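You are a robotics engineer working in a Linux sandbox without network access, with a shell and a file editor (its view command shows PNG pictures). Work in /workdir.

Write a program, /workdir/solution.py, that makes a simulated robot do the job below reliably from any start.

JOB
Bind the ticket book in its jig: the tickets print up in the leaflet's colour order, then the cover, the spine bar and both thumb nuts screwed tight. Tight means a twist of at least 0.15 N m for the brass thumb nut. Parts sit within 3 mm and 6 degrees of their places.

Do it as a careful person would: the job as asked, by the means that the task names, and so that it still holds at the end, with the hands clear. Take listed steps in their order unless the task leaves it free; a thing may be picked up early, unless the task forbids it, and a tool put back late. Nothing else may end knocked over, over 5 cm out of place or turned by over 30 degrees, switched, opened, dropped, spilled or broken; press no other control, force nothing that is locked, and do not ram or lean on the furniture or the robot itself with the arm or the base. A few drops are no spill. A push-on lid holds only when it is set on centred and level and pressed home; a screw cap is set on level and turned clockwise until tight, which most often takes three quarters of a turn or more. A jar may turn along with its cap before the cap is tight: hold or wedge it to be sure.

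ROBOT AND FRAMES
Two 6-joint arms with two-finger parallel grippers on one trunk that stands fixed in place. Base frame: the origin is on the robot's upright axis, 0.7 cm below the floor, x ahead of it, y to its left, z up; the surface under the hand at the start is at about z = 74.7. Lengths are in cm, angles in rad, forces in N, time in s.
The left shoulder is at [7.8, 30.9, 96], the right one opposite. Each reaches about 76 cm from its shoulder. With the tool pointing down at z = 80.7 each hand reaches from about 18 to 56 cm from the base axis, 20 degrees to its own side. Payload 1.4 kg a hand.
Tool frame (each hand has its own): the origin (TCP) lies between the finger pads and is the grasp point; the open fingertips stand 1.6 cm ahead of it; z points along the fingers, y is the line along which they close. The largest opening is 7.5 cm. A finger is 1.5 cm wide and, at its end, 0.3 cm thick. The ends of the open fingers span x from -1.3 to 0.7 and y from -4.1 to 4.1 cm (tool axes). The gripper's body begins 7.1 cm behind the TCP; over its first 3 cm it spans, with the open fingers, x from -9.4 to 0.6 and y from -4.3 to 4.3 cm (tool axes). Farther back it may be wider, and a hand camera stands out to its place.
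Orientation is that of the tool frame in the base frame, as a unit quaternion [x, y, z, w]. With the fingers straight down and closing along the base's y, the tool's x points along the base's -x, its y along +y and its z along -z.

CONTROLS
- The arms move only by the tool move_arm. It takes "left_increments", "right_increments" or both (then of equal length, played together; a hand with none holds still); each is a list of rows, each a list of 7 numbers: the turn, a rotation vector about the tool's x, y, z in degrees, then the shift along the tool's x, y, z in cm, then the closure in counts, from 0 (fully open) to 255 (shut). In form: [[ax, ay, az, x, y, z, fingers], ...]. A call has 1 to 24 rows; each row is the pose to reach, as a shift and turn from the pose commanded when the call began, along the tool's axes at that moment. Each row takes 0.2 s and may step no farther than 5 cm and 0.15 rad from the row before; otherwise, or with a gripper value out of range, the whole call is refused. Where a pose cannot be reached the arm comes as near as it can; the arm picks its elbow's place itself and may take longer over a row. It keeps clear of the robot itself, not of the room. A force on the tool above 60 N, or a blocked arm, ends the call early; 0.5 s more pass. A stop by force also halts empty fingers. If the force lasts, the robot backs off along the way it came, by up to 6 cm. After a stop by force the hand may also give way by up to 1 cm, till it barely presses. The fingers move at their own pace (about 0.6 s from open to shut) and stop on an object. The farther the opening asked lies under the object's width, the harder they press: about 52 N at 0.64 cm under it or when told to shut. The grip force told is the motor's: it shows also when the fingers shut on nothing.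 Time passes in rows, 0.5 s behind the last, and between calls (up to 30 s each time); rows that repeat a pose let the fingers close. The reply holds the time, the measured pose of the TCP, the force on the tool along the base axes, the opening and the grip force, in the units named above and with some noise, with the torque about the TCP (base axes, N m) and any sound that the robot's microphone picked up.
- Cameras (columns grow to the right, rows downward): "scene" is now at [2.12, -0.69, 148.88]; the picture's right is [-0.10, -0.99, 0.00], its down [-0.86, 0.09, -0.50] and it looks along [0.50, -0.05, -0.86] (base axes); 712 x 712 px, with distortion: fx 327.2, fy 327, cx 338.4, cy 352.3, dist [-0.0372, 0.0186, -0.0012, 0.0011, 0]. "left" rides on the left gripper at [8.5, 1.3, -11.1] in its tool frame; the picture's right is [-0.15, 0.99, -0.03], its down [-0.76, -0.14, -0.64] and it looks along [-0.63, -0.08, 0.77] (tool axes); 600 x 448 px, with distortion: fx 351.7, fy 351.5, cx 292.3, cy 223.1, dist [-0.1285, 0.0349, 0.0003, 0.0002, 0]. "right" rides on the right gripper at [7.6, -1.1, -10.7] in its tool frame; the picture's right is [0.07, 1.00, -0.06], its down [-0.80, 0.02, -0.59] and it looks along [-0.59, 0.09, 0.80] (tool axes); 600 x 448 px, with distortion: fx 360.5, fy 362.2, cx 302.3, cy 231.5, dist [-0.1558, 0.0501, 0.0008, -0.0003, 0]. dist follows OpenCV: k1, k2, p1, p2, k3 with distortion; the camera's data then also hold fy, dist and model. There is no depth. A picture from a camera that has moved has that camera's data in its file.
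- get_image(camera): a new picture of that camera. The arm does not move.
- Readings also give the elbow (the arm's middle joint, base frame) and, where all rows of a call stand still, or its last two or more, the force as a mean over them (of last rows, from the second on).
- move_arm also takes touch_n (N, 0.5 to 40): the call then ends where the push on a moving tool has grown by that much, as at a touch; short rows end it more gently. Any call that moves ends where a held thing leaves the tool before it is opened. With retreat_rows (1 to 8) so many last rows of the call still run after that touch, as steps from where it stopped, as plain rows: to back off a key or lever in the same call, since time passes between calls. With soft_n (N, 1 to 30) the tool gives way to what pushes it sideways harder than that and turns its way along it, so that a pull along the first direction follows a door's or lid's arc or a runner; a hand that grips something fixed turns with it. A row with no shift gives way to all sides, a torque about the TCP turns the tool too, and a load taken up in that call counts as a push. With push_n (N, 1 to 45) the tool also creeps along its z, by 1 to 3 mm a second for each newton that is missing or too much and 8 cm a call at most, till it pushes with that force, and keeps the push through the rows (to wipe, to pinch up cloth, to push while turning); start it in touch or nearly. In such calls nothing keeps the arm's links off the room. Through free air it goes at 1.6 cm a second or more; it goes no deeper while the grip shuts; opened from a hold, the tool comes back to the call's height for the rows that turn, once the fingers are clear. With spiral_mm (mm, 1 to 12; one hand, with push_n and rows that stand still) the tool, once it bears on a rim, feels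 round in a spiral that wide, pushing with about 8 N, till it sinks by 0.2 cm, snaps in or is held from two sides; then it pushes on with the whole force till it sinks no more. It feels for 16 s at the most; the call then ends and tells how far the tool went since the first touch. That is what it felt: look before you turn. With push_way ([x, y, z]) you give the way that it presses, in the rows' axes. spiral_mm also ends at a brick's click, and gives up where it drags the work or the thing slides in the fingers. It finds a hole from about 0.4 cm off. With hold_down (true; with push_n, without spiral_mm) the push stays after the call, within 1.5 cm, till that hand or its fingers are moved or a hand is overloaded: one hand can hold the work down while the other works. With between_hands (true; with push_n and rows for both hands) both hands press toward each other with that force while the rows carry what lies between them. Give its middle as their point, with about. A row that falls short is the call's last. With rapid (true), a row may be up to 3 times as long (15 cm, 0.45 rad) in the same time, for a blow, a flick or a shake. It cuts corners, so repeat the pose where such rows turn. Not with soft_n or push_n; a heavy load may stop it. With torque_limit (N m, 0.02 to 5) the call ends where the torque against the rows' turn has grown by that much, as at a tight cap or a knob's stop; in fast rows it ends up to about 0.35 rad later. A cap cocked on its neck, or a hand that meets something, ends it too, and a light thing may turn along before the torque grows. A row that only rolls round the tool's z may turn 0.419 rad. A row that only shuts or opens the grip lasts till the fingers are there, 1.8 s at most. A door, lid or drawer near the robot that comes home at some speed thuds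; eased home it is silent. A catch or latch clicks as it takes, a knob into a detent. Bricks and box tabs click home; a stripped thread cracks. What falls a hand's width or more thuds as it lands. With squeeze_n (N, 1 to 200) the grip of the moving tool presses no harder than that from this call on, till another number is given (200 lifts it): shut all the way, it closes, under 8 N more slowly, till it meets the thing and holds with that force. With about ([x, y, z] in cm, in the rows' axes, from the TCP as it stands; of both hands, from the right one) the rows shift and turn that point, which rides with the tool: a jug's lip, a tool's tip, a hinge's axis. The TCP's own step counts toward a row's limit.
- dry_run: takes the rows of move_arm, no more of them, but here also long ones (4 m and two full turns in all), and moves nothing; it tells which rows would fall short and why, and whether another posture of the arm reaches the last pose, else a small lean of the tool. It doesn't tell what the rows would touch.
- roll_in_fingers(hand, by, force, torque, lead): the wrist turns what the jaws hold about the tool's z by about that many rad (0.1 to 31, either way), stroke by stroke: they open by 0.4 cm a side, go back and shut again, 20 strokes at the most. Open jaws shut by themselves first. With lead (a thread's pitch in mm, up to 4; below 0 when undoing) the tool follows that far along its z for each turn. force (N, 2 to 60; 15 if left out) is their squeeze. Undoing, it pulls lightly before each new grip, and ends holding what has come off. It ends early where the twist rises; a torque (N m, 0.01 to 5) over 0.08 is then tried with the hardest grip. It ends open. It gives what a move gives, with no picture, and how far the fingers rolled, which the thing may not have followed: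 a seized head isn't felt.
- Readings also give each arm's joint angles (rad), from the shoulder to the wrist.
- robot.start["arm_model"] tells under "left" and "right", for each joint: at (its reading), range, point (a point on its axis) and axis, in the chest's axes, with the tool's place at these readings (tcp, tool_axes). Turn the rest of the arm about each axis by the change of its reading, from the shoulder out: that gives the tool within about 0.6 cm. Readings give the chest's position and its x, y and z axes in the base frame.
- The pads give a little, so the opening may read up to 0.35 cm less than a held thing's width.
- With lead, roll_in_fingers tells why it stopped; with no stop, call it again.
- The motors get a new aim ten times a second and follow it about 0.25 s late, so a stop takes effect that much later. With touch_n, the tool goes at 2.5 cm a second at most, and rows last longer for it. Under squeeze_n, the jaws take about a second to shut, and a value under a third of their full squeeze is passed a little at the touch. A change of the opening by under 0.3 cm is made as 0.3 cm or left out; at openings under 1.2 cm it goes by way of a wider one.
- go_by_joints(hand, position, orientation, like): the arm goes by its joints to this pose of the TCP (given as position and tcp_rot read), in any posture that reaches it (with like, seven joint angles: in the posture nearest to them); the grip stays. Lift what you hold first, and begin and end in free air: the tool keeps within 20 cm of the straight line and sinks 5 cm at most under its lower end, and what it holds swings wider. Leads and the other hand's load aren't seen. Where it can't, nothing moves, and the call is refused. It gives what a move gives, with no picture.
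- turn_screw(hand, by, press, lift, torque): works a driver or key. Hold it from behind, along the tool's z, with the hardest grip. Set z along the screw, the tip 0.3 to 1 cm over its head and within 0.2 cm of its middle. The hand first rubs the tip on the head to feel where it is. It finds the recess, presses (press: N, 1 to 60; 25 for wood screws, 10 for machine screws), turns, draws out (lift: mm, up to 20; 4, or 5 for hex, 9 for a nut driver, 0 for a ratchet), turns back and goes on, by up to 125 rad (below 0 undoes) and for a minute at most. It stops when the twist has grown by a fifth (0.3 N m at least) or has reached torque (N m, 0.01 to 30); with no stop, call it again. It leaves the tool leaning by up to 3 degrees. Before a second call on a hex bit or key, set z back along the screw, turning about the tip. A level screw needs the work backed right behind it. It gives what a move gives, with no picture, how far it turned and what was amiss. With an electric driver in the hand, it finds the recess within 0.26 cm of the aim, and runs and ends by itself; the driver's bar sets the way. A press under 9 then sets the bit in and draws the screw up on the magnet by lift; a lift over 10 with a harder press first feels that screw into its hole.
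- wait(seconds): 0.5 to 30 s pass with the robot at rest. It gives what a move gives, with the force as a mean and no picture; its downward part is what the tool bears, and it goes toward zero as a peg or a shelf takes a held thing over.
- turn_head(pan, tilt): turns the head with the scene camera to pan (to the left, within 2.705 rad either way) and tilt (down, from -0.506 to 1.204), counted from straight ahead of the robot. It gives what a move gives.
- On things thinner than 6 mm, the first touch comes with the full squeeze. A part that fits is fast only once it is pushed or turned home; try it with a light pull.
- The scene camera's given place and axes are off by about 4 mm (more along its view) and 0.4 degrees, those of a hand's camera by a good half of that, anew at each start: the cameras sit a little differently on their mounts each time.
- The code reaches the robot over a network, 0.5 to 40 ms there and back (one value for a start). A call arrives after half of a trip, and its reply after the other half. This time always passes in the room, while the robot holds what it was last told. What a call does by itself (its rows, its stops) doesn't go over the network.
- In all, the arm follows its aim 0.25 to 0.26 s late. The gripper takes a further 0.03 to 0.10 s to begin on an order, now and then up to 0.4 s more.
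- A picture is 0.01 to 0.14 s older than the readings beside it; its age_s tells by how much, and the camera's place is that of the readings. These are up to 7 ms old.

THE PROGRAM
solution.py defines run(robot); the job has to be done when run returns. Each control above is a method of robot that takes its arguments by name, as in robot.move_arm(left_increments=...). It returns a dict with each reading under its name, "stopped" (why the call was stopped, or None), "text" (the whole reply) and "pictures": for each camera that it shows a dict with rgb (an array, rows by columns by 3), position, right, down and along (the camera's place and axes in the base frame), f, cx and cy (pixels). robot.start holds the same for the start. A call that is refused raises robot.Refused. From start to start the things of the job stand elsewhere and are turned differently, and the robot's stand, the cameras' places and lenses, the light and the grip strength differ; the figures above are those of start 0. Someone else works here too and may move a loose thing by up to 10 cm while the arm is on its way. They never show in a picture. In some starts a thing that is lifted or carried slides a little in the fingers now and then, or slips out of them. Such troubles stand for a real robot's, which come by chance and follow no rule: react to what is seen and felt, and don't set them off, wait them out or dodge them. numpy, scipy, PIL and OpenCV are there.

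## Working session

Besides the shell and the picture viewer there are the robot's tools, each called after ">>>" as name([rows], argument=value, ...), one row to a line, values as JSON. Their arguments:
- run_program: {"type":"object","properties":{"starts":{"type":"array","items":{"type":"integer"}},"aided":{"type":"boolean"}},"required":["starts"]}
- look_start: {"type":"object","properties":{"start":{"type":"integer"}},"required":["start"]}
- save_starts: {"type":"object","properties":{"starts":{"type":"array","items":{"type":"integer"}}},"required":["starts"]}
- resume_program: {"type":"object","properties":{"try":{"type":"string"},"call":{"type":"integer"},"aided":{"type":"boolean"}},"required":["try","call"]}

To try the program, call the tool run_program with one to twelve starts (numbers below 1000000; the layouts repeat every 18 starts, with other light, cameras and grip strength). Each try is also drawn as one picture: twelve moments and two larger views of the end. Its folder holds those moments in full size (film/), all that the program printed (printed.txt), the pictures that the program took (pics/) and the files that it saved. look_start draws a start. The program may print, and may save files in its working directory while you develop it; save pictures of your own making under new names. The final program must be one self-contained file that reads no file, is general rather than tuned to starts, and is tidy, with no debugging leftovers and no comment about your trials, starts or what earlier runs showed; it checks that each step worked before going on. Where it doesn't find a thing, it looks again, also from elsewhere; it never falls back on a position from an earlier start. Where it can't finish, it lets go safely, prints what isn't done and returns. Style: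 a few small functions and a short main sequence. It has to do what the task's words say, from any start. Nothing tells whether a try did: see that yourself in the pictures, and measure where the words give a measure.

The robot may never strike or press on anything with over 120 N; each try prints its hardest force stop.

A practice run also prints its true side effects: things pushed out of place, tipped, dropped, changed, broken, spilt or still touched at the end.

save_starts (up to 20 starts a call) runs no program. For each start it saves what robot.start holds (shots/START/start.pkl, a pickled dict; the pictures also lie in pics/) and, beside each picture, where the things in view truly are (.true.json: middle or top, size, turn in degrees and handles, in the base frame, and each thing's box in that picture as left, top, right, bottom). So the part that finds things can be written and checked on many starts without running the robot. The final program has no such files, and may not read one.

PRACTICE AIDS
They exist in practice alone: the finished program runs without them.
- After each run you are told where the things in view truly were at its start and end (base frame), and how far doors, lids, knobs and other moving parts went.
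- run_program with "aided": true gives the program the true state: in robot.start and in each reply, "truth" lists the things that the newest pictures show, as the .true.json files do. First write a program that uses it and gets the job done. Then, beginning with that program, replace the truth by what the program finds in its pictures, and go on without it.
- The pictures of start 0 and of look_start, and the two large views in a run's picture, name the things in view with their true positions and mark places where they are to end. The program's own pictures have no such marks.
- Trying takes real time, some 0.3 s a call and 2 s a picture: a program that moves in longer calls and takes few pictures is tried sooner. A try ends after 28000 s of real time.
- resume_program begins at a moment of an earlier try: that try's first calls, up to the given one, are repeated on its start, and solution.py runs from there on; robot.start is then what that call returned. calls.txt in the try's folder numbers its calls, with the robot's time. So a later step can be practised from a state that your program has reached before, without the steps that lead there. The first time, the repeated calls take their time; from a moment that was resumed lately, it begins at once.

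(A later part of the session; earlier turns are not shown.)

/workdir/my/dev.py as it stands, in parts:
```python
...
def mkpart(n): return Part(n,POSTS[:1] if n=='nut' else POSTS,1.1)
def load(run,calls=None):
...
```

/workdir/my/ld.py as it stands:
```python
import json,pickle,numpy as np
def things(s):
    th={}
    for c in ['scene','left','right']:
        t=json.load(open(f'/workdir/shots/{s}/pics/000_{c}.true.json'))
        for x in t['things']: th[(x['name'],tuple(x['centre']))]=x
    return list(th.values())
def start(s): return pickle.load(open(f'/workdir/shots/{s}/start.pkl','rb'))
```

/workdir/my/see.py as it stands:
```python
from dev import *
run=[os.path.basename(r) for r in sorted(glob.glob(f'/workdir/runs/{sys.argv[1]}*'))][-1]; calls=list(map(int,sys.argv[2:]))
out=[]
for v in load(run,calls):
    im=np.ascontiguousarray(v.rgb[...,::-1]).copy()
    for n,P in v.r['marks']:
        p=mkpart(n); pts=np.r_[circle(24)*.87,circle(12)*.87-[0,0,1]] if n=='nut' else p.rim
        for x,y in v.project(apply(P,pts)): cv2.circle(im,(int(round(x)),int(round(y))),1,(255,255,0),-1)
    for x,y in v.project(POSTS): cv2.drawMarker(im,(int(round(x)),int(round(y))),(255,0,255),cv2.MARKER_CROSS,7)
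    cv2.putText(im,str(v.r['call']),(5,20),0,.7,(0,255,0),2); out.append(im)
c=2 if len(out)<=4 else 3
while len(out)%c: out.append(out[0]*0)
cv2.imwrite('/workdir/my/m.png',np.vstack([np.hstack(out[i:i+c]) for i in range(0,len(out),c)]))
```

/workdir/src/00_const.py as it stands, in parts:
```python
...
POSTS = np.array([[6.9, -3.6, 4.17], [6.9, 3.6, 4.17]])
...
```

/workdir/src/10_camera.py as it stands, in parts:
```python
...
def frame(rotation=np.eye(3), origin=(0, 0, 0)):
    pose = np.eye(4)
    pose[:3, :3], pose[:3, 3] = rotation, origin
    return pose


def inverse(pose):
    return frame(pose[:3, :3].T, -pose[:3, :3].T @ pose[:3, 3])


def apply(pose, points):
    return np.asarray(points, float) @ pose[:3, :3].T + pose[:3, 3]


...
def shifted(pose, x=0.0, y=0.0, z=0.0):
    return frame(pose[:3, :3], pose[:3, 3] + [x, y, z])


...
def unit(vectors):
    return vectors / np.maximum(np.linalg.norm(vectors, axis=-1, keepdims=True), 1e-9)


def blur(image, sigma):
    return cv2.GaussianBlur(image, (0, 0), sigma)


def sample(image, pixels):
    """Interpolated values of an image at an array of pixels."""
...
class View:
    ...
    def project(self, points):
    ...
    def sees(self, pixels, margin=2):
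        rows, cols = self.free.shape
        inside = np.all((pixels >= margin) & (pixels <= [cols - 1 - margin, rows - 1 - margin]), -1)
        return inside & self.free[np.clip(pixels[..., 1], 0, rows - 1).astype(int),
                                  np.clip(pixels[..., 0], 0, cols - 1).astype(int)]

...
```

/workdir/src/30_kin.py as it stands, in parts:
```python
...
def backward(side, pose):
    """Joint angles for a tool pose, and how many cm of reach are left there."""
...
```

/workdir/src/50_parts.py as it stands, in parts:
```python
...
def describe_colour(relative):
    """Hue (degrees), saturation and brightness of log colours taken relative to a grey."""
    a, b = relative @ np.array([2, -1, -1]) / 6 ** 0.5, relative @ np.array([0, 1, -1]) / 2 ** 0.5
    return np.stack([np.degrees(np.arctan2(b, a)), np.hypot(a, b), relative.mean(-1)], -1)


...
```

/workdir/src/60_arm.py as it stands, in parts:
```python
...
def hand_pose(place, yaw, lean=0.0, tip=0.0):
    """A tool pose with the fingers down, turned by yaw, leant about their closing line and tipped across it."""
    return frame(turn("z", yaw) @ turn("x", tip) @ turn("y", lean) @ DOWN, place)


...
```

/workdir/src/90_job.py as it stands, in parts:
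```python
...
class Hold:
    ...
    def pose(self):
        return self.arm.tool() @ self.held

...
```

View /workdir/my/m.png

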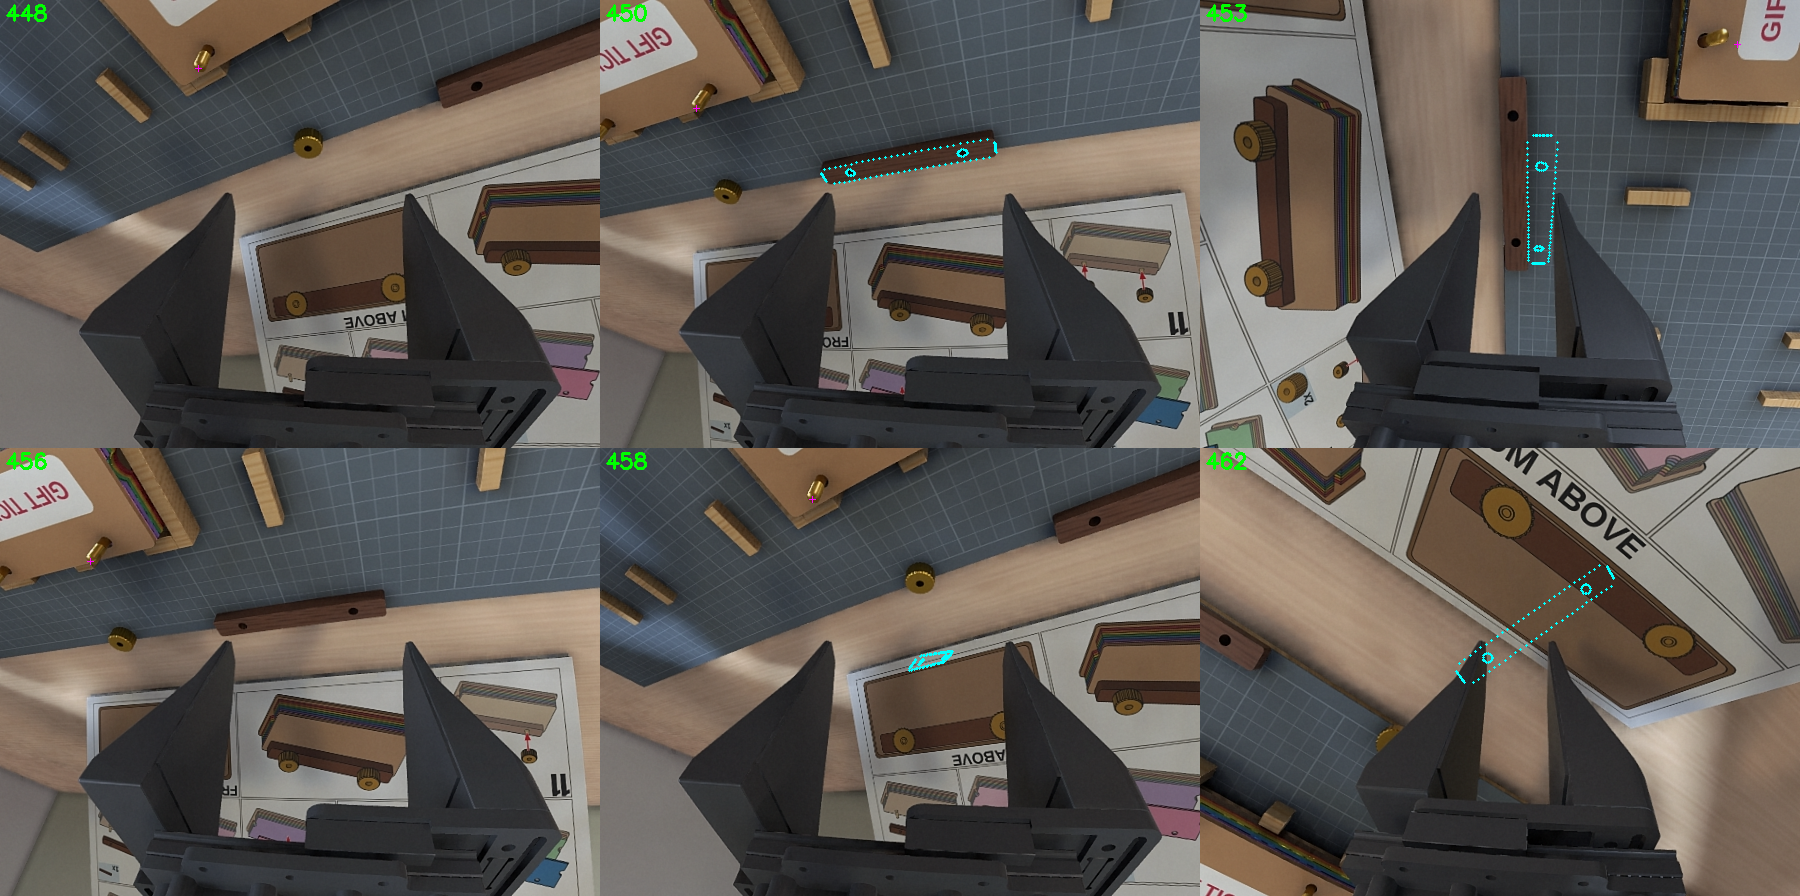

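```bash
cd /workdir/my; python3 see.py 023_start7 101 104 112 114; cat > t31.py <<'E'
from dev import *
# max radial reach of the fingertip at z=75.3 for lean/tip, over yaw
LIM=np.array([[-1.5,-1.4,-1.15,-3.0,-1.42,-1.96],[1.5,2.0,1.4,-0.12,1.42,1.96]])
for tip in (0,6,11,16):
    out=[]
    for lean in (-44,-38,-31,0,15,25,31,40,50,60,70):
        best=(0,0)
        for yaw in range(0,360,5):
            P=hand_pose((0,0,0),yaw,lean,tip)@frame(origin=(0,0,-1.3))
            for r in np.arange(75,best[0],-0.25):
                q,left=backward(1,shifted(P,6+r,30,75.5))
                if left>0.4:
                    if np.all(q>LIM[0]) and np.all(q<LIM[1]): best=(r,yaw)
                    break
        out.append(f'{lean}:{best[0]:.1f}@{best[1]}')
    print(tip,' '.join(out))
E
python3 t31.py; cat t20.py t21.py
```

```text
0 -44:67.5@0 -38:65.2@0 -31:62.2@0 0:54.5@115 15:56.8@115 25:59.0@120 31:59.8@120 40:60.8@120 50:59.0@115 60:59.2@115 70:59.2@115
6 -44:67.8@345 -38:65.5@345 -31:62.5@335 0:57.0@245 15:59.0@245 25:61.2@240 31:61.8@240 40:62.5@240 50:60.8@245 60:60.5@245 70:60.2@245
11 -44:68.0@335 -38:66.0@335 -31:63.2@325 0:59.0@245 15:61.0@245 25:63.0@240 31:63.5@240 40:64.0@240 50:62.0@245 60:61.5@245 70:61.0@245
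16 -44:68.8@335 -38:66.8@325 -31:64.5@320 0:61.2@245 15:63.0@245 25:64.8@240 31:65.2@240 40:65.5@240 50:65.2@240 60:62.5@245 70:61.5@245
from t21 import *
for s in map(int,sys.argv[1:]):
    b,T=setup(s)
    out=[]; t=time.time()
    for x in all_things(s):
        n=short(x)
        if n not in COLOURS: continue
        p=mkpart(n); p.home[2,3]=4.55; P=T.from_base(frame(turn('z',x['yaw']+90),x['centre'])); P[2,3]=p.thick+.8*p.is_card; p.pose=P; line=n[:3]+':'
        for i in range(3):
            try: m=plan(b,p,None)
            except Trouble: line+='FAIL'; break
            g=m.grasp; line+=f'{g.arm.hand[0]}{g.lean}'+(f's' if g.shift else '')+(f'k{g.skew}' if g.skew else '')+(f't{g.tip}' if g.tip else '')
            if m.final: goal=finish(b,p,g.arm,gripped(p,m.start,g))[1]; line+=f'h{tilt_of(goal):.0f}' if tilt_of(goal)>.5 else ''; break
            line+='>rail>' if m.goal[2,3]>.9 and p.is_card else f'>({m.goal[0,3]:.0f},{m.goal[1,3]:.0f})>'; p.pose=m.goal
        out.append(line)
    for k in (0,1):
        g,st=turning_plan(b,Part('nut',POSTS[k:k+1],3.55)); out.append(f'turn:{g.arm.hand[0]}{g.lean}/{st[0]-st[-1]:.0f}')
    print(s,' '.join(out),f'{time.time()-t:.0f}s')
from dev import *
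import dev as D
D.dev=lambda *a: None
def setup(s):
    class R: start=start(s)
    b=Bench(R); b.overview=View(R.start['pictures']['scene']); T=true_board(s) or b.board; b.board=T; b.place_overview()
    b.leaflet=T.to_base(frame(turn('y',33),(20,0,1)))
    for a in b.arms: a.board=T
    return b,T
if __name__=='__main__':
  for s in map(int,sys.argv[1:]):
    b,T=setup(s); print('layout',s,T.values)
    for x in all_things(s):
        n=short(x)
        if n not in COLOURS and n not in('back','leaflet'): continue
        P=T.from_base(frame(turn('z',x['yaw']+90),x['centre']))
        d=[np.hypot(*(np.array(x['centre'][:2])-[6,30*sd])) for sd in (1,-1)]
        if min(d)>48 or n in('leaflet',): print('  ',n,np.array(x['centre']),dev_pose(P),np.array(d), 'bearing',np.array([bearing(a,P[:3,3]) for a in b.arms]))
```

View /workdir/my/m.png

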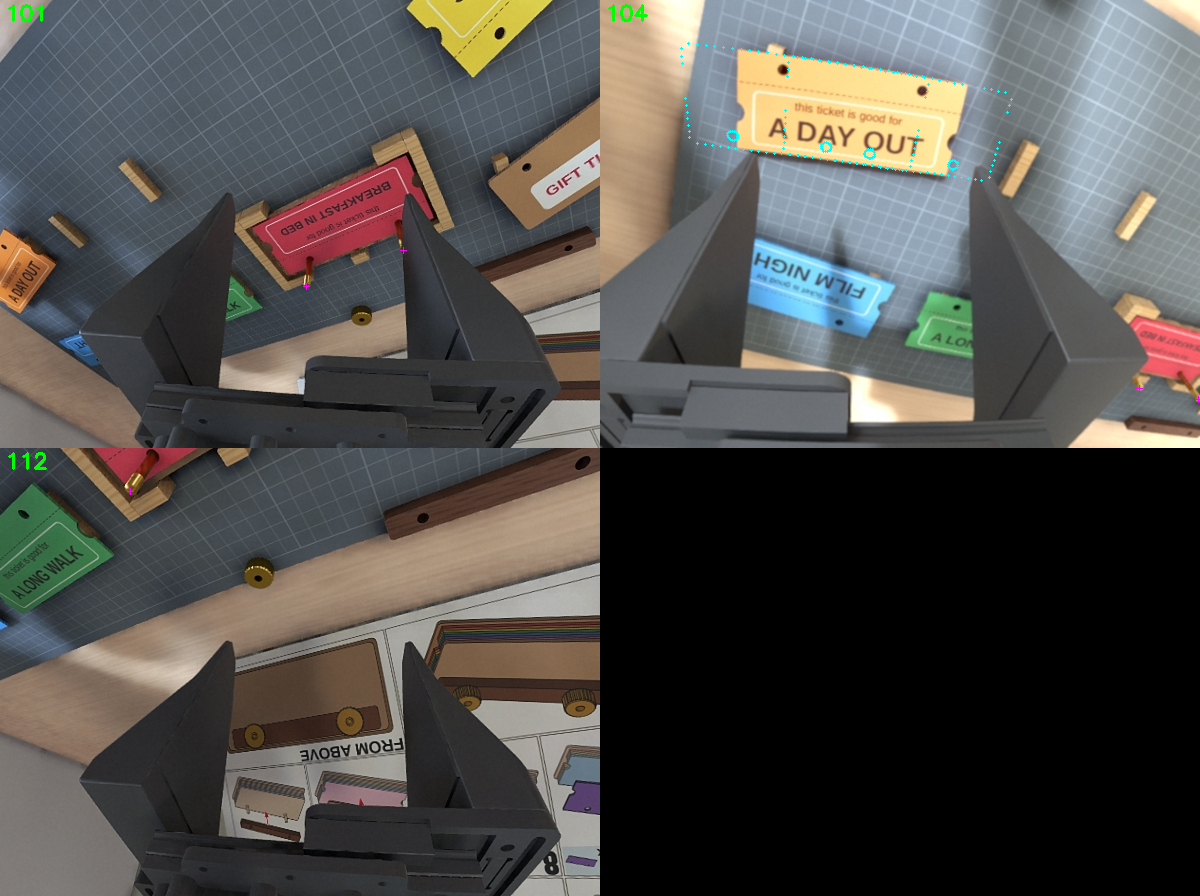

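```bash
cd /workdir/my; cat > t32.py <<'E'
from dev import *
import collections
S=collections.defaultdict(list)
for f in sorted(glob.glob('/workdir/runs/023*/log.pkl')):
    run=f.split('/')[-2]
    L=pickle.load(open(f,'rb'))['views']; calls=[]; last=None; n=0
    for v in L:
        if v['marks']:
            nm=v['marks'][0][0]; n=n+1 if nm==last else 0; last=nm
            if n<3 and nm!='nut': calls.append(v['call'])
    for v in load(run,calls):
        nm,P=v.r['marks'][0]; p=mkpart(nm); px=v.project(apply(P,p.plain)); px=px[v.sees(px)]
        if len(px)<4: continue
        rgb=np.median(sample(v.rgb,px),0); c=describe_colour(np.median(sample(v.log,px),0)-v.board_colour)
        S[nm].append(np.r_[int(run[9:]),v.r['call'],rgb,c])
for nm,a in S.items():
    a=np.array(a); print(nm,len(a),'hue',np.percentile(a[:,5],[0,10,50,90,100]),'sat',np.percentile(a[:,6],[0,50,100]),'maxrgb',a[:,2:5].max())
for nm in('orange','yellow'):
    a=np.array(S[nm]); print(a[np.argsort(-a[:,2])][:6])
E
python3 t32.py; python3 t21.py 3 6 7 11 13 14 | cut -c1-130
```

```text
red 30 hue [-10.1   -8.31  -1.92   8.32   9.55] sat [0.59 0.77 0.9 ] maxrgb 254.88510557116666
orange 30 hue [23.85 31.75 35.46 38.84 44.64] sat [0.06 0.83 0.99] maxrgb 254.97177471008098
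yellow 27 hue [48.88 49.88 51.4  54.29 72.47] sat [0.38 0.78 0.95] maxrgb 254.613200008886
green 27 hue [122.36 122.92 124.34 130.59 131.6 ] sat [0.34 0.37 0.46] maxrgb 216.6305166283342
blue 27 hue [-163.97 -161.   -158.55 -154.43 -151.71] sat [0.41 0.48 0.57] maxrgb 250.55302849225802
purple 27 hue [-81.7  -78.7  -75.86 -72.62 -71.04] sat [0.27 0.31 0.4 ] maxrgb 244.29466614823377
pink 27 hue [-27.6  -23.64 -16.64 -10.25  -9.  ] sat [0.22 0.29 0.31] maxrgb 245.89305554945867
cover 27 hue [26.24 30.86 33.12 35.69 36.49] sat [0.31 0.47 0.54] maxrgb 220.32347230066495
bar 27 hue [-19.85  19.29  26.29  31.22  34.48] sat [0.01 0.47 0.64] maxrgb 193.2325582748116
[[  7.    81.   254.97 232.14 152.01  44.64   0.48   0.25]
 [  8.    70.   254.91 164.06 102.59  37.6    0.53   0.29]
 [  8.    75.   254.7  183.29 139.49  36.03   0.33   0.47]
 [  8.    73.   254.41 185.13 140.01  37.41   0.32   0.44]
 [  6.   104.   247.86 148.61  57.32  40.89   0.99   0.06]
 [  5.    78.   245.75 180.26 131.82  27.01   0.55   0.42]]
[[  8.   110.   254.61 221.09 130.81  59.9    0.42   0.48]
 [  8.   113.   254.54 205.22 102.22  54.84   0.58   0.42]
 [  8.   107.   254.34 249.08 148.21  72.47   0.38   0.45]
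 [  1.   100.   233.49 225.89  94.59  51.85   0.79   0.34]
 [  6.   175.   228.12 230.45 106.41  53.93   0.7    0.32]
 [  2.   165.   218.56 223.77  88.14  52.14   0.88   0.37]]
layout 3 [52.9   4.   74.45 -2.    0.95]
   red [ 58.5 -25.8  75.3] (6.99 -31.14 0.89 yaw 165.0 tilt 0.0) [76.62 52.67] bearing [-44.75   6.57]
   orange [ 59.8 -11.   75.3] (7.81 -15.53 0.89 yaw -12.0 tilt 0.0) [67.64 57.06] bearing [-35.31  21.45]
   green [61.3 32.8 75.3] (7.78 30.61 0.89 yaw -169.0 tilt 0.0) [55.37 83.68] bearing [ 4.9  50.63]
   blue [61.1 18.9 75.3] (8.08 15.98 0.89 yaw 172.0 tilt 0.0) [56.21 73.67] bearing [-9.39 43.59]
   bar [54.9 21.6 74.8] (1.46 18.59 0.37 yaw -166.0 tilt 0.0) [49.62 71.09] bearing [-7.75 48.54]
   back [57.7  3.8 76.8] (5.06 -0.03 2.47 yaw -0.0 tilt 0.0) [57.96 61.77] bearing [-24.87  35.18]
layout 6 [48.08  3.92 75.    1.82  0.99]
   red [54.9 35.4 76.6] (7.86 31.41 1.61 yaw 173.2 tilt 0.0) [49.2  81.66] bearing [ 4.48 51.39]
   purple [ 56.8 -26.5  76.7] (7.79 -30.84 1.71 yaw -13.8 tilt 0.0) [75.98 50.92] bearing [-49.86   2.12]
   pink [55.2 20.5 76.7] (7.69 16.43 1.71 yaw 157.2 tilt 0.0) [50.11 70.5 ] bearing [-12.75  43.92]
   cover [ 55.7 -10.9  76.7] (7.19 -15.13 1.71 yaw -18.8 tilt 0.0) [64.37 53.24] bearing [-41.28  19.2 ]
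layout 7 [46.4  11.3  73.95  3.    0.95]
   green [54.4 -3.9 74.8] (7.59 -16.46 0.90 yaw -178.0 tilt 0.0) [59.09 54.99] bearing [-38.01  25.34]
   blue [ 55.1 -17.6  74.8] (7.57 -30.94 0.90 yaw -4.0 tilt 0.0) [68.39 50.64] bearing [-47.11  11.17]
   bar [60.3 21.9 74.4] (15.24 10.40 0.48 yaw 1.0 tilt 0.0) [54.9  75.11] bearing [-11.48  40.71]
   nut [61.   9.1 74.5] (15.27 -3.13 0.58 yaw 5.0 tilt 0.0) [58.84 67.48] bearing [-23.81  32.41]
   back [51.1 11.5 76.3] (4.96 -0.05 2.48 yaw -0.0 tilt 0.0) [48.75 61.29] bearing [-25.3   39.62]
layout 11 [ 49.9  -10.5   75.08  -4.     0.98]
   yellow [ 55.5 -26.7  75.9] (6.87 -16.13 0.84 yaw 179.0 tilt 0.0) [75.27 49.61] bearing [-44.88   7.81]
   purple [59.5 18.8 75.9] (7.71 30.59 0.84 yaw 166.0 tilt 0.0) [54.66 72.41] bearing [-7.82 46.37]
   pink [ 54.5 -41.4  75.9] (6.90 -31.21 0.84 yaw -153.0 tilt 0.0) [86.31 49.82] bearing [-51.81  -9.23]
   cover [58.6  4.8 76. ] (7.79 16.23 0.94 yaw -179.0 tilt 0.0) [58.32 63.07] bearing [-21.6   37.49]
   nut [50.4 -1.2 75.5] (-0.15 9.53 0.43 yaw -31.0 tilt 0.0) [54.27 52.92] bearing [-31.1   36.97]
   nut [65.6 -6.2 75.5] (15.72 5.51 0.43 yaw 18.0 tilt 0.0) [69.73 64.18] bearing [-27.27  25.77]
   back [ 54.8 -10.9  77.5] (5.03 -0.06 2.48 yaw 0.0 tilt 0.0) [63.67 52.4 ] bearing [-35.97  25.38]
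layout 13 [44.   -5.4  74.49 -7.    0.99]
   red [54.7 24.3 75.3] (7.06 31.05 0.82 yaw -12.0 tilt 0.0) [49.03 72.94] bearing [ 0.32 55.11]
   purple [53.5  9.6 75.3] (7.67 16.19 0.82 yaw -167.0 tilt 0.0) [51.7  61.84] bearing [-16.24  46.82]
   bar [61.1  4.9 74.8] (15.86 12.42 0.31 yaw 10.0 tilt 0.0) [60.55 65.22] bearing [-17.49  39.35]
   back [48.9 -6.  76.9] (4.98 0.00 2.43 yaw -0.0 tilt 0.0) [56.   49.16] bearing [-33.    36.22]
layout 14 [41.5   9.5  75.14  4.    0.94]
   red [49.8 -4.8 76. ] (7.74 -15.77 0.91 yaw -175.0 tilt 0.0) [55.94 50.53] bearing [-42.47  25.91]
   bar [57.  -7.9 75.5] (15.14 -19.59 0.38 yaw -174.0 tilt 0.0) [63.54 55.58] bearing [-40.62  19.43]
   leaflet [71.3 22.2 87.5] (32.52 11.25 13.13 yaw -11.0 tilt 0.0) [65.76 83.6 ] bearing [-10.81  34.64]
```

```bash
cd /workdir/my; cat > t33.py <<'E'
from dev import *
def test(before,after,post,level=3.55):
    points=np.array([[x,y,level-0.8*(abs(x-post[0])>0.75)] for x in np.arange(2.2,7.7,0.06) for y in np.arange(-6.1,6.1,0.06)])
    points=points[np.linalg.norm(np.cross(points-before.pose[:3,3],unit(post+[0,0,0.5]-before.pose[:3,3])),axis=1)>1.6]
    pixels=[v.project(points) for v in (before,after)]
    seen=before.sees(pixels[0])&after.sees(pixels[1])
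    was=sample(blur(before.log,1),pixels[0][seen]); now=blur(after.log,1)
    e=[np.std(sample(now,p[seen])-was,axis=0).mean() for p in pixels]
    return np.linalg.norm(pixels[0]-pixels[1],axis=1)[seen].mean(),e
for run,a,b in (('023_start1',395,460),('023_start2',470,520),('023_start11',538,590),('023_start5',563,611)):
    V=load(run,list(range(a,b))); print(run)
    for u,v in zip(V,V[1:]):
        P,Q=u.r['marks'][0][1],v.r['marks'][0][1]
        flow,e=test(u,v,POSTS[int(P[1,3]>0)])
        d=(v.r['tool']@inverse(u.r['tool'])@P)[:3,3]-P[:3,3]
        if flow>1.5: print(' ',u.r['call'],v.r['call'],'z',P[2,3].round(2),'d',d,'flow %.1f follow %.3f stay %.3f'%(flow,*e),'ON' if e[0]<e[1] else '')
E
python3 t33.py
```

```text
023_start1
  396 400 z 7.8 d [ 0.12 -0.15 -2.33] flow 24.1 follow 0.285 stay 0.046 
  406 408 z 5.38 d [-0.09 -0.06 -0.38] flow 6.2 follow 0.187 stay 0.021 
  416 418 z 5.17 d [0.08 0.06 0.35] flow 5.7 follow 0.038 stay 0.159 ON
  442 445 z 5.52 d [-0.08 -0.07 -0.37] flow 6.5 follow 0.080 stay 0.159 ON
  454 456 z 5.19 d [0.06 0.04 0.22] flow 3.7 follow 0.026 stay 0.131 ON
023_start2
  470 472 z 5.45 d [-0.14  0.17  0.  ] flow 5.3 follow 0.167 stay 0.024 
  472 474 z 5.45 d [0.16 0.14 0.33] flow 8.6 follow 0.245 stay 0.028 
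  474 477 z 5.79 d [-0.23 -0.18 -0.41] flow 12.0 follow 0.335 stay 0.032 
  483 485 z 5.43 d [-0.06  0.01 -0.39] flow 7.0 follow 0.210 stay 0.035 
  493 498 z 5.17 d [0.26 0.28 0.65] flow 16.8 follow 0.221 stay 0.266 ON
023_start11
  539 541 z 5.57 d [-0.08 -0.12 -0.  ] flow 3.2 follow 0.119 stay 0.013 
  541 543 z 5.57 d [ 0.29  0.06 -0.03] flow 6.7 follow 0.205 stay 0.014 
  543 545 z 5.54 d [-0.16 -0.07 -0.14] flow 5.8 follow 0.199 stay 0.014 
  545 547 z 5.39 d [-0.12 -0.05 -0.12] flow 4.5 follow 0.164 stay 0.015 
  553 557 z 5.17 d [-0.07 -0.04  0.2 ] flow 2.0 follow 0.068 stay 0.014 
  557 559 z 5.37 d [0.35 0.13 0.01] flow 8.5 follow 0.246 stay 0.017 
  559 561 z 5.38 d [-0.31 -0.05  0.  ] flow 7.5 follow 0.238 stay 0.016 
  561 563 z 5.38 d [0.17 0.05 0.01] flow 4.1 follow 0.154 stay 0.014 
  563 565 z 5.39 d [-0.05 -0.03 -0.27] flow 5.4 follow 0.175 stay 0.017 
  569 574 z 5.17 d [0.35 0.09 0.52] flow 14.9 follow 0.340 stay 0.023 
  574 579 z 5.69 d [-0.31 -0.11 -0.75] flow 17.9 follow 0.398 stay 0.050 
  579 582 z 4.94 d [0.04 0.02 0.6 ] flow 10.6 follow 0.032 stay 0.249 ON
  584 586 z 5.51 d [0.11 0.06 0.16] flow 4.9 follow 0.016 stay 0.191 ON
023_start5
  563 565 z 5.45 d [-0.21  0.18 -0.01] flow 4.9 follow 0.198 stay 0.028 
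  565 567 z 5.44 d [ 0.09 -0.08  0.03] flow 2.4 follow 0.125 stay 0.025 
  567 569 z 5.47 d [ 0.09 -0.08  0.06] flow 3.0 follow 0.152 stay 0.025 
  569 571 z 5.53 d [-0.08  0.07  0.02] flow 1.7 follow 0.094 stay 0.027 
  571 573 z 5.55 d [ 0.25 -0.22  0.16] flow 8.0 follow 0.276 stay 0.033 
  573 578 z 5.71 d [-0.16  0.14 -0.66] flow 13.6 follow 0.337 stay 0.040 
  578 583 z 5.04 d [ 0.07  0.18 -0.03] flow 4.4 follow 0.139 stay 0.027 
  583 588 z 5.02 d [-0.24  0.    0.14] flow 4.9 follow 0.260 stay 0.219 
  588 593 z 5.16 d [-0.01  0.01  0.18] flow 3.1 follow 0.026 stay 0.134 ON
  593 595 z 5.33 d [-0.   -0.02 -0.2 ] flow 3.2 follow 0.016 stay 0.134 ON
  608 610 z 5.29 d [ 0.31 -0.02 -0.69] flow 10.1 follow 0.161 stay 0.136 
```

```bash
cd /workdir; wc -l src/*; cat src/00_const.py src/60_arm.py
```

```text
   54 src/00_const.py
  116 src/10_camera.py
  124 src/20_grid.py
   43 src/30_kin.py
   57 src/40_board.py
  129 src/50_parts.py
  154 src/55_find.py
  277 src/60_arm.py
  128 src/70_bench.py
  161 src/80_plan.py
  303 src/90_job.py
 1546 total
"""Binds the ticket book: the tickets in the leaflet's order, the cover, the spine bar and two thumb nuts.

The arms are soft and their readings are off, so each hand finds its true pose from the grid that is printed
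on the board. Lengths are in cells of that grid (about a centimetre), unless they are marked as cm.
"""
from collections import namedtuple
from itertools import product

import cv2
import numpy as np
from scipy.optimize import least_squares, linear_sum_assignment
from scipy.spatial.transform import Rotation as Rot

# The kit. Sizes: width, length, thickness, and how far the holes lie from the middle line.
BOARD = np.array([32.0, 80.0])
BOARD_HEIGHT = 75.0  # cm; a first guess, which the calibration replaces
POSTS = np.array([[6.9, -3.6, 4.17], [6.9, 3.6, 4.17]])
JIG_WALL, BACK_TOP, RAIL_TOP, TABLE_TOP = 1.5, 1.1, 0.8, -1.0
SIZES = {"ticket": (5.2, 11.8, 0.2, 1.9), "cover": (5.4, 12.0, 0.25, 1.9),
         "bar": (1.4, 11.0, 0.8, 0.0), "nut": (1.8, 1.8, 1.0, 0.0)}
HOLE_RADIUS, NOTCH_X = 0.27, -0.65

# Hue (degrees) and saturation, taken against the grey of the board.
TICKETS = {"blue": (-157, 0.48), "green": (126, 0.38), "orange": (34, 0.8), "pink": (-17, 0.26),
           "purple": (-75, 0.32), "red": (-3, 0.76), "yellow": (52, 0.73)}
COLOURS = {**TICKETS, "cover": (34, 0.43), "bar": (22, 0.42), "nut": (45, 0.8)}

# The robot, in cm and rad. Joints: swing, shoulder, elbow, wrist pitch, wrist yaw, roll.
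DOWN = np.diag([-1.0, 1.0, -1.0])
ARM_BASE = np.array([6.0, 30.0, 96.0])
ARM_LINKS = np.array([[2, 0, 0], [0, 0, 26.4], [24.5, 0, 6], [0, 0, -7.4], [0, 0, 0], [-4.4, 0, -16.63]])
JOINT_RANGE = np.array([[-1.5, -1.4, -1.15, -3.0, -1.4, -2.03], [1.5, 2.0, 1.4, -0.06, 1.4, 2.03]])
SAG = np.array([0, 0, 0, 0.0008, 0, 0])
FRICTION = np.array([0.006, 0.018, 0.015, 0.011, 0.012, 0.01])
KICKS = np.array([[0.013, 0.04, 0.031, 0.016, 0.021, 0.021], [0.014, 0.033, 0.021, 0.014, 0.02, 0.021]])
KICK_GAIN = np.array([1.8, 1.5, 1.3, 2.0, 2.1, 2.0])
FINGER = np.array([[-5.6, 0, -6.0], [-4.06, 0, -3.5], [-1.86, 0, 0], [-0.53, 0, 1.5], [0.54, 0, 1.5],
                   [0.54, 0.31, 1.5], [0.6, 0.47, 0], [0.6, 1.02, -2], [0.6, 2.3, -5], [0.6, 2.7, -7.2]])
HAND = np.array([[x, side * y, z] for side in (1, -1)
                 for x, y, z in ((-9.4, 4.3, -7.1), (0.6, 6, -7.1), (6.5, 3.5, -8.5), (10.8, 3.5, -11))])

# Working figures. A slack bounds the three shifts and the three turns of a pose.
TRAVEL_HEIGHT = 8.5
SURVEY = [(-10, 28, 14, -50, 0), (5, 26, 9, 10, -10), (-9, 8, 11, 20, 5), (4, 1, 12, 45, 0), (5, -1, 8.5, 90, -10)]
SURPRISE = np.repeat([1.6, 0.07], 3)
FLAT = [1, 1, 1e-5, 1e-6, 1e-6, 0.2]
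ROUGH = np.array([0.3, 0.3, 0.3, 0.03, 0.03, 0.04])
CLOSE = np.array([0.14, 0.14, 0.11, 0.014, 0.014, 0.02])
HOVER = np.array([0.2, 0.2, 0.1, 0.012, 0.02, 0.05])
SEATED = np.array([0.25, 0.25, 0.25, 0.04, 0.06, 0.05])
LEANS = (5, -5, 15, -12, 25, -19, -25, -31)
SQUEEZE, HARD_SQUEEZE = 15, 200  # N
TIGHT = 0.3  # N m; twice what the job asks, since the joints' friction blurs the reading
FIRST_TURN, STROKE_ROWS, MOST_TURNS, MOST_MOVES = 20, 23, 9, 10


# ---------------------------------------------------------------- moving and looking with one arm

class Trouble(Exception):
    """A step has not worked."""


def finger_outline(opening):
    """The outlines of the two fingers in the tool frame."""
    return [(FINGER + [0, opening / 2, 0]) * [1, sign, 1] for sign in (1, -1)]


class Arm:
    """One arm. Poses handed in and out are true tool poses in the board's frame."""

    def __init__(self, robot, hand, board):
        self.robot, self.hand, self.board = robot, hand, board
        self.side = 1 if hand == "left" else -1
        self.note(robot.start)
        self.command = forward(self.side, self.q)
        self.closure = 0
        self.mount = None
        self.offsets, self.residue = np.zeros(6), np.zeros(6)
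        self.kicks = KICKS.copy()

    def note(self, reply):
        self.reply = reply
        self.q = read_joints(reply, self.hand, self.side)
        self.opening = reply[self.hand + "_grip_width"]

    def true_pose(self, q, offsets):
        sag = -SAG * forward(self.side, q, True)[1][2]
        return forward(self.side, q + offsets + sag)

    def tool(self, q=None):
        return nudged(self.board.from_base(self.true_pose(self.q if q is None else q, self.offsets)), self.residue)

    def joints_for(self, pose):
        q = backward(self.side, self.board.to_base(nudged(pose, -self.residue)))[0] - self.offsets
        return q + SAG * forward(self.side, q, True)[1][2]

    def rest(self):
        """Makes the place where the arm stands its commanded pose, from which all rows are counted."""
        self.command = forward(self.side, self.q)
        try:
            self.note(self.robot.go_by_joints(hand=self.hand, position=self.command[:3, 3].tolist(),
                                              orientation=Rot.from_matrix(self.command[:3, :3]).as_quat().tolist(),
                                              like=self.reply[self.hand + "_joint angles"]))
        except self.robot.Refused as refusal:
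            print(f"The {self.hand} arm keeps its commanded pose: {refusal}")

    def play(self, path, **options):
        """Plays joint positions, one a row; a row that is too long is split. Tells whether it got through."""
        poses = [self.command]
        for q in path:
            step = twist_between(poses[-1], forward(self.side, q))
            count = int(max(np.linalg.norm(step[:3]) / 4.8, np.linalg.norm(step[3:]) / 0.148)) + 1
            poses += [nudged(poses[-1], step * (i + 1) / count) for i in range(count)]
        for begin in range(1, len(poses), 24):
            steps = [inverse(self.command) @ pose for pose in poses[begin:begin + 24]]
            rows = [np.r_[Rot.from_matrix(step[:3, :3]).as_rotvec(degrees=True), step[:3, 3]].tolist()
                    + [self.closure] for step in steps]
            reply = self.robot.move_arm(**{self.hand + "_increments": rows}, **options)
            self.note(reply)
            self.command = poses[begin:begin + 24][-1]
            if reply["stopped"]:
                dev("stopped", reply["stopped"], reply[self.hand + "_contact_force"], reply[self.hand + "_torque"])  # DEV
                self.rest()
                if not options:
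                    raise Trouble(reply["stopped"])
                return False
        return True

    def glide(self, *poses, stride=3.8):
        """Goes through poses by the joints, so that neither the hand nor what it holds sinks between them."""
        path = [self.q]
        for pose in poses:
            start, goal = path[-1], self.joints_for(pose)
            ends = [forward(self.side, q) for q in (start, goal)]
            step = twist_between(*ends)
            count = int(max(np.linalg.norm(step[:3]) / stride, np.linalg.norm(step[3:]) / 0.13)) + 1
            for share in np.arange(1, count + 1) / count:
                q = start + share * (goal - start)
                pose, jacobian = forward(self.side, q, True)
                dip = 6 * min(np.linalg.norm(pose[2, :3] - end[2, :3]) for end in ends)
                q[1] += max(ends[0][2, 3] + share * step[2] + dip - pose[2, 3], 0) / jacobian[2, 1]
                path.append(q)
        self.play(path[1:] + path[-1:])
        if abs(path[-1] - self.q).max() > 0.06:
            dev("  resync", (path[-1] - self.q) * 1000)  # DEV
            self.rest()

    def travel(self, pose):
        """Goes up, across and down to a pose."""
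        start, end = (within_reach(self, raised(p, TRAVEL_HEIGHT)) for p in (self.tool(), pose))
        self.glide(start, end, pose)

    def follow(self, poses, **options):
        """Keeps closely to a run of poses, one a row, by leading each joint as far as its friction holds it back."""
        path = np.array([self.q] + [self.joints_for(pose) for pose in poses])
        rows = path[1:] + FRICTION * np.clip(np.diff(path, axis=0) / 0.002, -1, 1)
        return self.play([*rows, rows[-1], path[-1]], **options)

    def lift(self):
        """Draws the hand straight up, clear of what is beside the fingers."""
        self.follow([within_reach(self, shifted(self.tool(), z=rise)) for rise in (0.3, 0.7, 1.2, 1.8, 2.5, 3.2)])

    def slopes(self, point=(0, 0, 0)):
        """How a point that is given in the tool's frame shifts and turns with each joint."""
        slopes = np.kron(np.eye(2), self.board.pose[:3, :3].T) @ forward(self.side, self.q, True)[1]
        slopes[:3] = slopes[:3] / self.board.cell + np.cross(slopes[3:].T, self.tool()[:3, :3] @ point).T
        return slopes

    def kick(self, step, free=True):
        """Moves joints by a small step: a brief overshoot of the command gets each past its friction."""
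        before, way = self.q, np.sign(step)
        slots = (way > 0).astype(int), np.arange(6)
        push = np.minimum(abs(step) * KICK_GAIN, abs(step) + 0.015) + self.kicks[slots]
        self.play([before + way * push, before + step])
        dev_kick(self, step, way * push, self.q - before)  # DEV
        short = np.clip(way * (before + step - self.q), -0.005, 0.005) * free / (1 + abs(step) / 0.01)
        self.kicks[slots] = np.clip(self.kicks[slots] + short, 0.4 * KICKS[slots], 2.2 * KICKS[slots])

    def settle(self, pose, slack, tries=8, free=True):
        """Brings the tool to within `slack` of a nearby pose; the last bit with as few joints as will do."""
        for _ in range(tries):
            error = twist_between(self.tool(), pose)
            rows = int(abs(error / ROUGH).max() / 1.3)
            if np.all(abs(error) < slack):
                return
            if rows > 1:
                self.follow([nudged(self.tool(), error * (row + 1) / rows) for row in range(rows)])
                continue
            slopes = self.slopes() / slack[:, None]
            for joints in ([3, 4, 5], [2, 3, 4, 5], [1, 3, 4, 5], [0, 3, 4, 5], [1, 2, 3, 4, 5], list(range(6))):
                step = np.zeros(6)
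                step[joints] = np.linalg.lstsq(slopes[:, joints], error / slack, rcond=None)[0]
                if abs(error / slack - slopes @ step).max() < 0.8:
                    break
            self.kick(step * (abs(slopes * step).max(0) > 0.25), free)
        if tries == 8: dev("  UNSETTLED", deg(twist_between(self.tool(), pose)))  # DEV

    def grip(self, opening, squeeze=SQUEEZE):
        if opening and abs(opening - self.opening) < 0.1:
            return
        self.closure = int(round(255 * np.clip(1 - opening / 7.5, 0, 1)))
        rows = [[0, 0, 0, 0, 0, 0, self.closure]] * 3
        self.note(self.robot.move_arm(**{self.hand + "_increments": rows}, squeeze_n=squeeze))

    def camera_in_tool(self):
        return frame(self.mount[:3, :3], self.mount[:3, 3] / self.board.cell)

    def snap(self):
        return View(self.robot.get_image(camera=self.hand)["pictures"][self.hand])

    def hide_gripper(self, view):
        """Marks the pixels that show the gripper itself."""
        view.pose = self.mount
        mask = np.zeros(view.free.shape, np.uint8)
        body = np.array([[0.7, y, z] for z, way in ((-7.0, 1), (-9.5, -1)) for y in way * np.linspace(-6, 6, 13)])
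        for outline in finger_outline(self.opening) + [body]:
            cv2.fillPoly(mask, [np.round(view.project(outline)).astype(np.int32)], 1)
        view.free = cv2.dilate(mask, np.ones((9, 9))) == 0

    def look(self):
        """A picture from this hand, placed by the grid; it also corrects where the tool is taken to be."""
        view = self.snap()
        self.hide_gripper(view)
        expected = view.pose = self.tool() @ self.camera_in_tool()
        view.placed = locate_on_grid(view, 0.6) and np.all(abs(twist_between(expected, view.pose)) < SURPRISE)
        if view.placed:
            modelled = self.board.from_base(self.true_pose(self.q, self.offsets))
            self.residue = twist_between(modelled, view.pose @ inverse(self.camera_in_tool()))
        else:
            view.pose = expected
        dev_view(self, view, expected)  # DEV
        return view


# ---------------------------------------------------------------- calibration

def mount_by_fingers(views, mount):
    """Corrects the camera's place on the hand by where the open fingers show in its pictures."""
    points, ways = [], []
    for outline in finger_outline(7.5):
        for start, end, count in zip(outline[1:], outline[2:], (24, 8, 2, 2, 8, 12, 24)):
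            points += [start + (end - start) * (i + 0.5) / count for i in range(count)]
            ways += [end - start] * count
    view, points = views[0], np.array(points)
    view.pose = mount
    across = unit(view.project(points + 0.01 * np.array(ways)) - view.project(points))[:, ::-1] * [1, -1]
    images = [blur(v.rgb.astype(np.float32), 0.6) for v in views]

    def contrast(shifts):
        pixels = view.project(points + shifts[:, None])
        return sum(np.sqrt(np.linalg.norm(sample(image, pixels + across) - sample(image, pixels - across), axis=2))
                   for image in images).mean(1)

    shift, _ = best_on_lattice(contrast, (0, 0, 0), (0.7, 0.45, 0.8), (15, 13, 15), 3)
    return frame(mount[:3, :3], mount[:3, 3] - shift)


def match_overview(view, overview):
    """The grid repeats every five cells: moves view.pose to where the picture agrees best with the overview."""
    colourful = [np.minimum(np.linalg.norm(chroma(blur(v.log, 1.0) - v.board_colour), axis=2), 0.4)
                 for v in (view, overview)]
    values, points, seen = view.from_above(colourful[0], (0, 0), BOARD / 2 + 3, 0.5, 0.8)
    shifts = [np.array([x, y, 0]) for x in (0, -5, 5) for y in (0, -5, 5)]
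    errors = [np.mean(abs(values[seen] - sample(colourful[1], overview.project(points[seen] + shift))))
              for shift in shifts]
    view.pose = frame(view.pose[:3, :3], view.pose[:3, 3] + shifts[np.argmin(errors)])


def hand_pose(place, yaw, lean=0.0, tip=0.0):
    """A tool pose with the fingers down, turned by yaw, leant about their closing line and tipped across it."""
    return frame(turn("z", yaw) @ turn("x", tip) @ turn("y", lean) @ DOWN, place)


def within_reach(arm, pose):
    """The pose, drawn in toward the arm's shoulder as far as it has to be."""
    shoulder = arm.board.from_base(frame(origin=ARM_BASE * [1, arm.side, 1]))[:3, 3]
    way = unit((shoulder - pose[:3, 3])[:2])
    nearer = (shifted(pose, *(way * step)) for step in np.arange(0, 30, 0.4))
    return next((p for p in nearer if backward(arm.side, arm.board.to_base(p))[1] > 0.5), pose)


def park(arm):
    """Takes the hand up and aside, out of the way of the other arm and of the scene camera."""
    home = arm.board.from_base(frame(DOWN, (24, 0.7 * arm.board.values[1] + 37 * arm.side, 96)))
    if np.linalg.norm(twist_between(arm.tool(), home)[:3]) > 3:
        arm.travel(home)


def raised(pose, height):
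    return frame(pose[:3, :3], (*pose[:2, 3], max(pose[2, 3], height)))


def survey(arm, overview):
    """Looks at the arm's half of the board from several poses; gives joint readings and the views placed."""
    shots = []
    for x, y, z, yaw, lean in SURVEY:
        arm.glide(within_reach(arm, hand_pose((x, arm.side * y, z), -arm.side * yaw, lean)))
        arm.play([arm.q])
        shots.append((arm.q, arm.snap()))
    park(arm)
    mounts = np.array([inverse(forward(arm.side, q)) @ view.read for q, view in shots])
    mount = frame(Rot.from_matrix(mounts[:, :3, :3]).mean().as_matrix(), mounts[:, :3, 3].mean(0))
    arm.mount = mount_by_fingers([view for _, view in shots], mount)
    placed = []
    for q, view in shots:
        arm.hide_gripper(view)
        view.pose = arm.tool(q) @ arm.camera_in_tool()
        if locate_on_grid(view, 2.0):
            match_overview(view, overview)
            placed.append((q, view))
    if len(placed) < 2:
        raise Trouble(f"the {arm.hand} camera can't make out the board's grid")
    return placed


def calibrate(arms, surveys):
    """Fits the board's pose and size and each joint's zero error to the surveys."""
    guess = arms[0].board.values

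    def misfit(values):
        board, errors = Board(*values[:5]), []
        for arm, shots, offsets in zip(arms, surveys, values[5:].reshape(2, 6)):
            errors += [twist_between(board.from_base(arm.true_pose(q, offsets) @ arm.mount), view.pose)
                       for q, view in shots]
        return np.r_[np.ravel(errors / np.repeat([0.11, 0.004], 3)), values[5:] / 0.03,
                     (values[:5] - guess) / [0.8, 0.7, 0.8, 0.6, 0.015]]

    fit = least_squares(misfit, np.r_[guess, np.zeros(12)], loss="soft_l1", f_scale=2, x_scale="jac")
    dev("calibrated", fit.x[:4], round(fit.x[4], 4), [len(s) for s in surveys], "rms", fit.fun[:-17].std().round(2), abs(fit.fun).max().round(1))  # DEV
    for arm, offsets in zip(arms, fit.x[5:].reshape(2, 6)):
        arm.board, arm.offsets = Board(*fit.x[:5]), offsets
```

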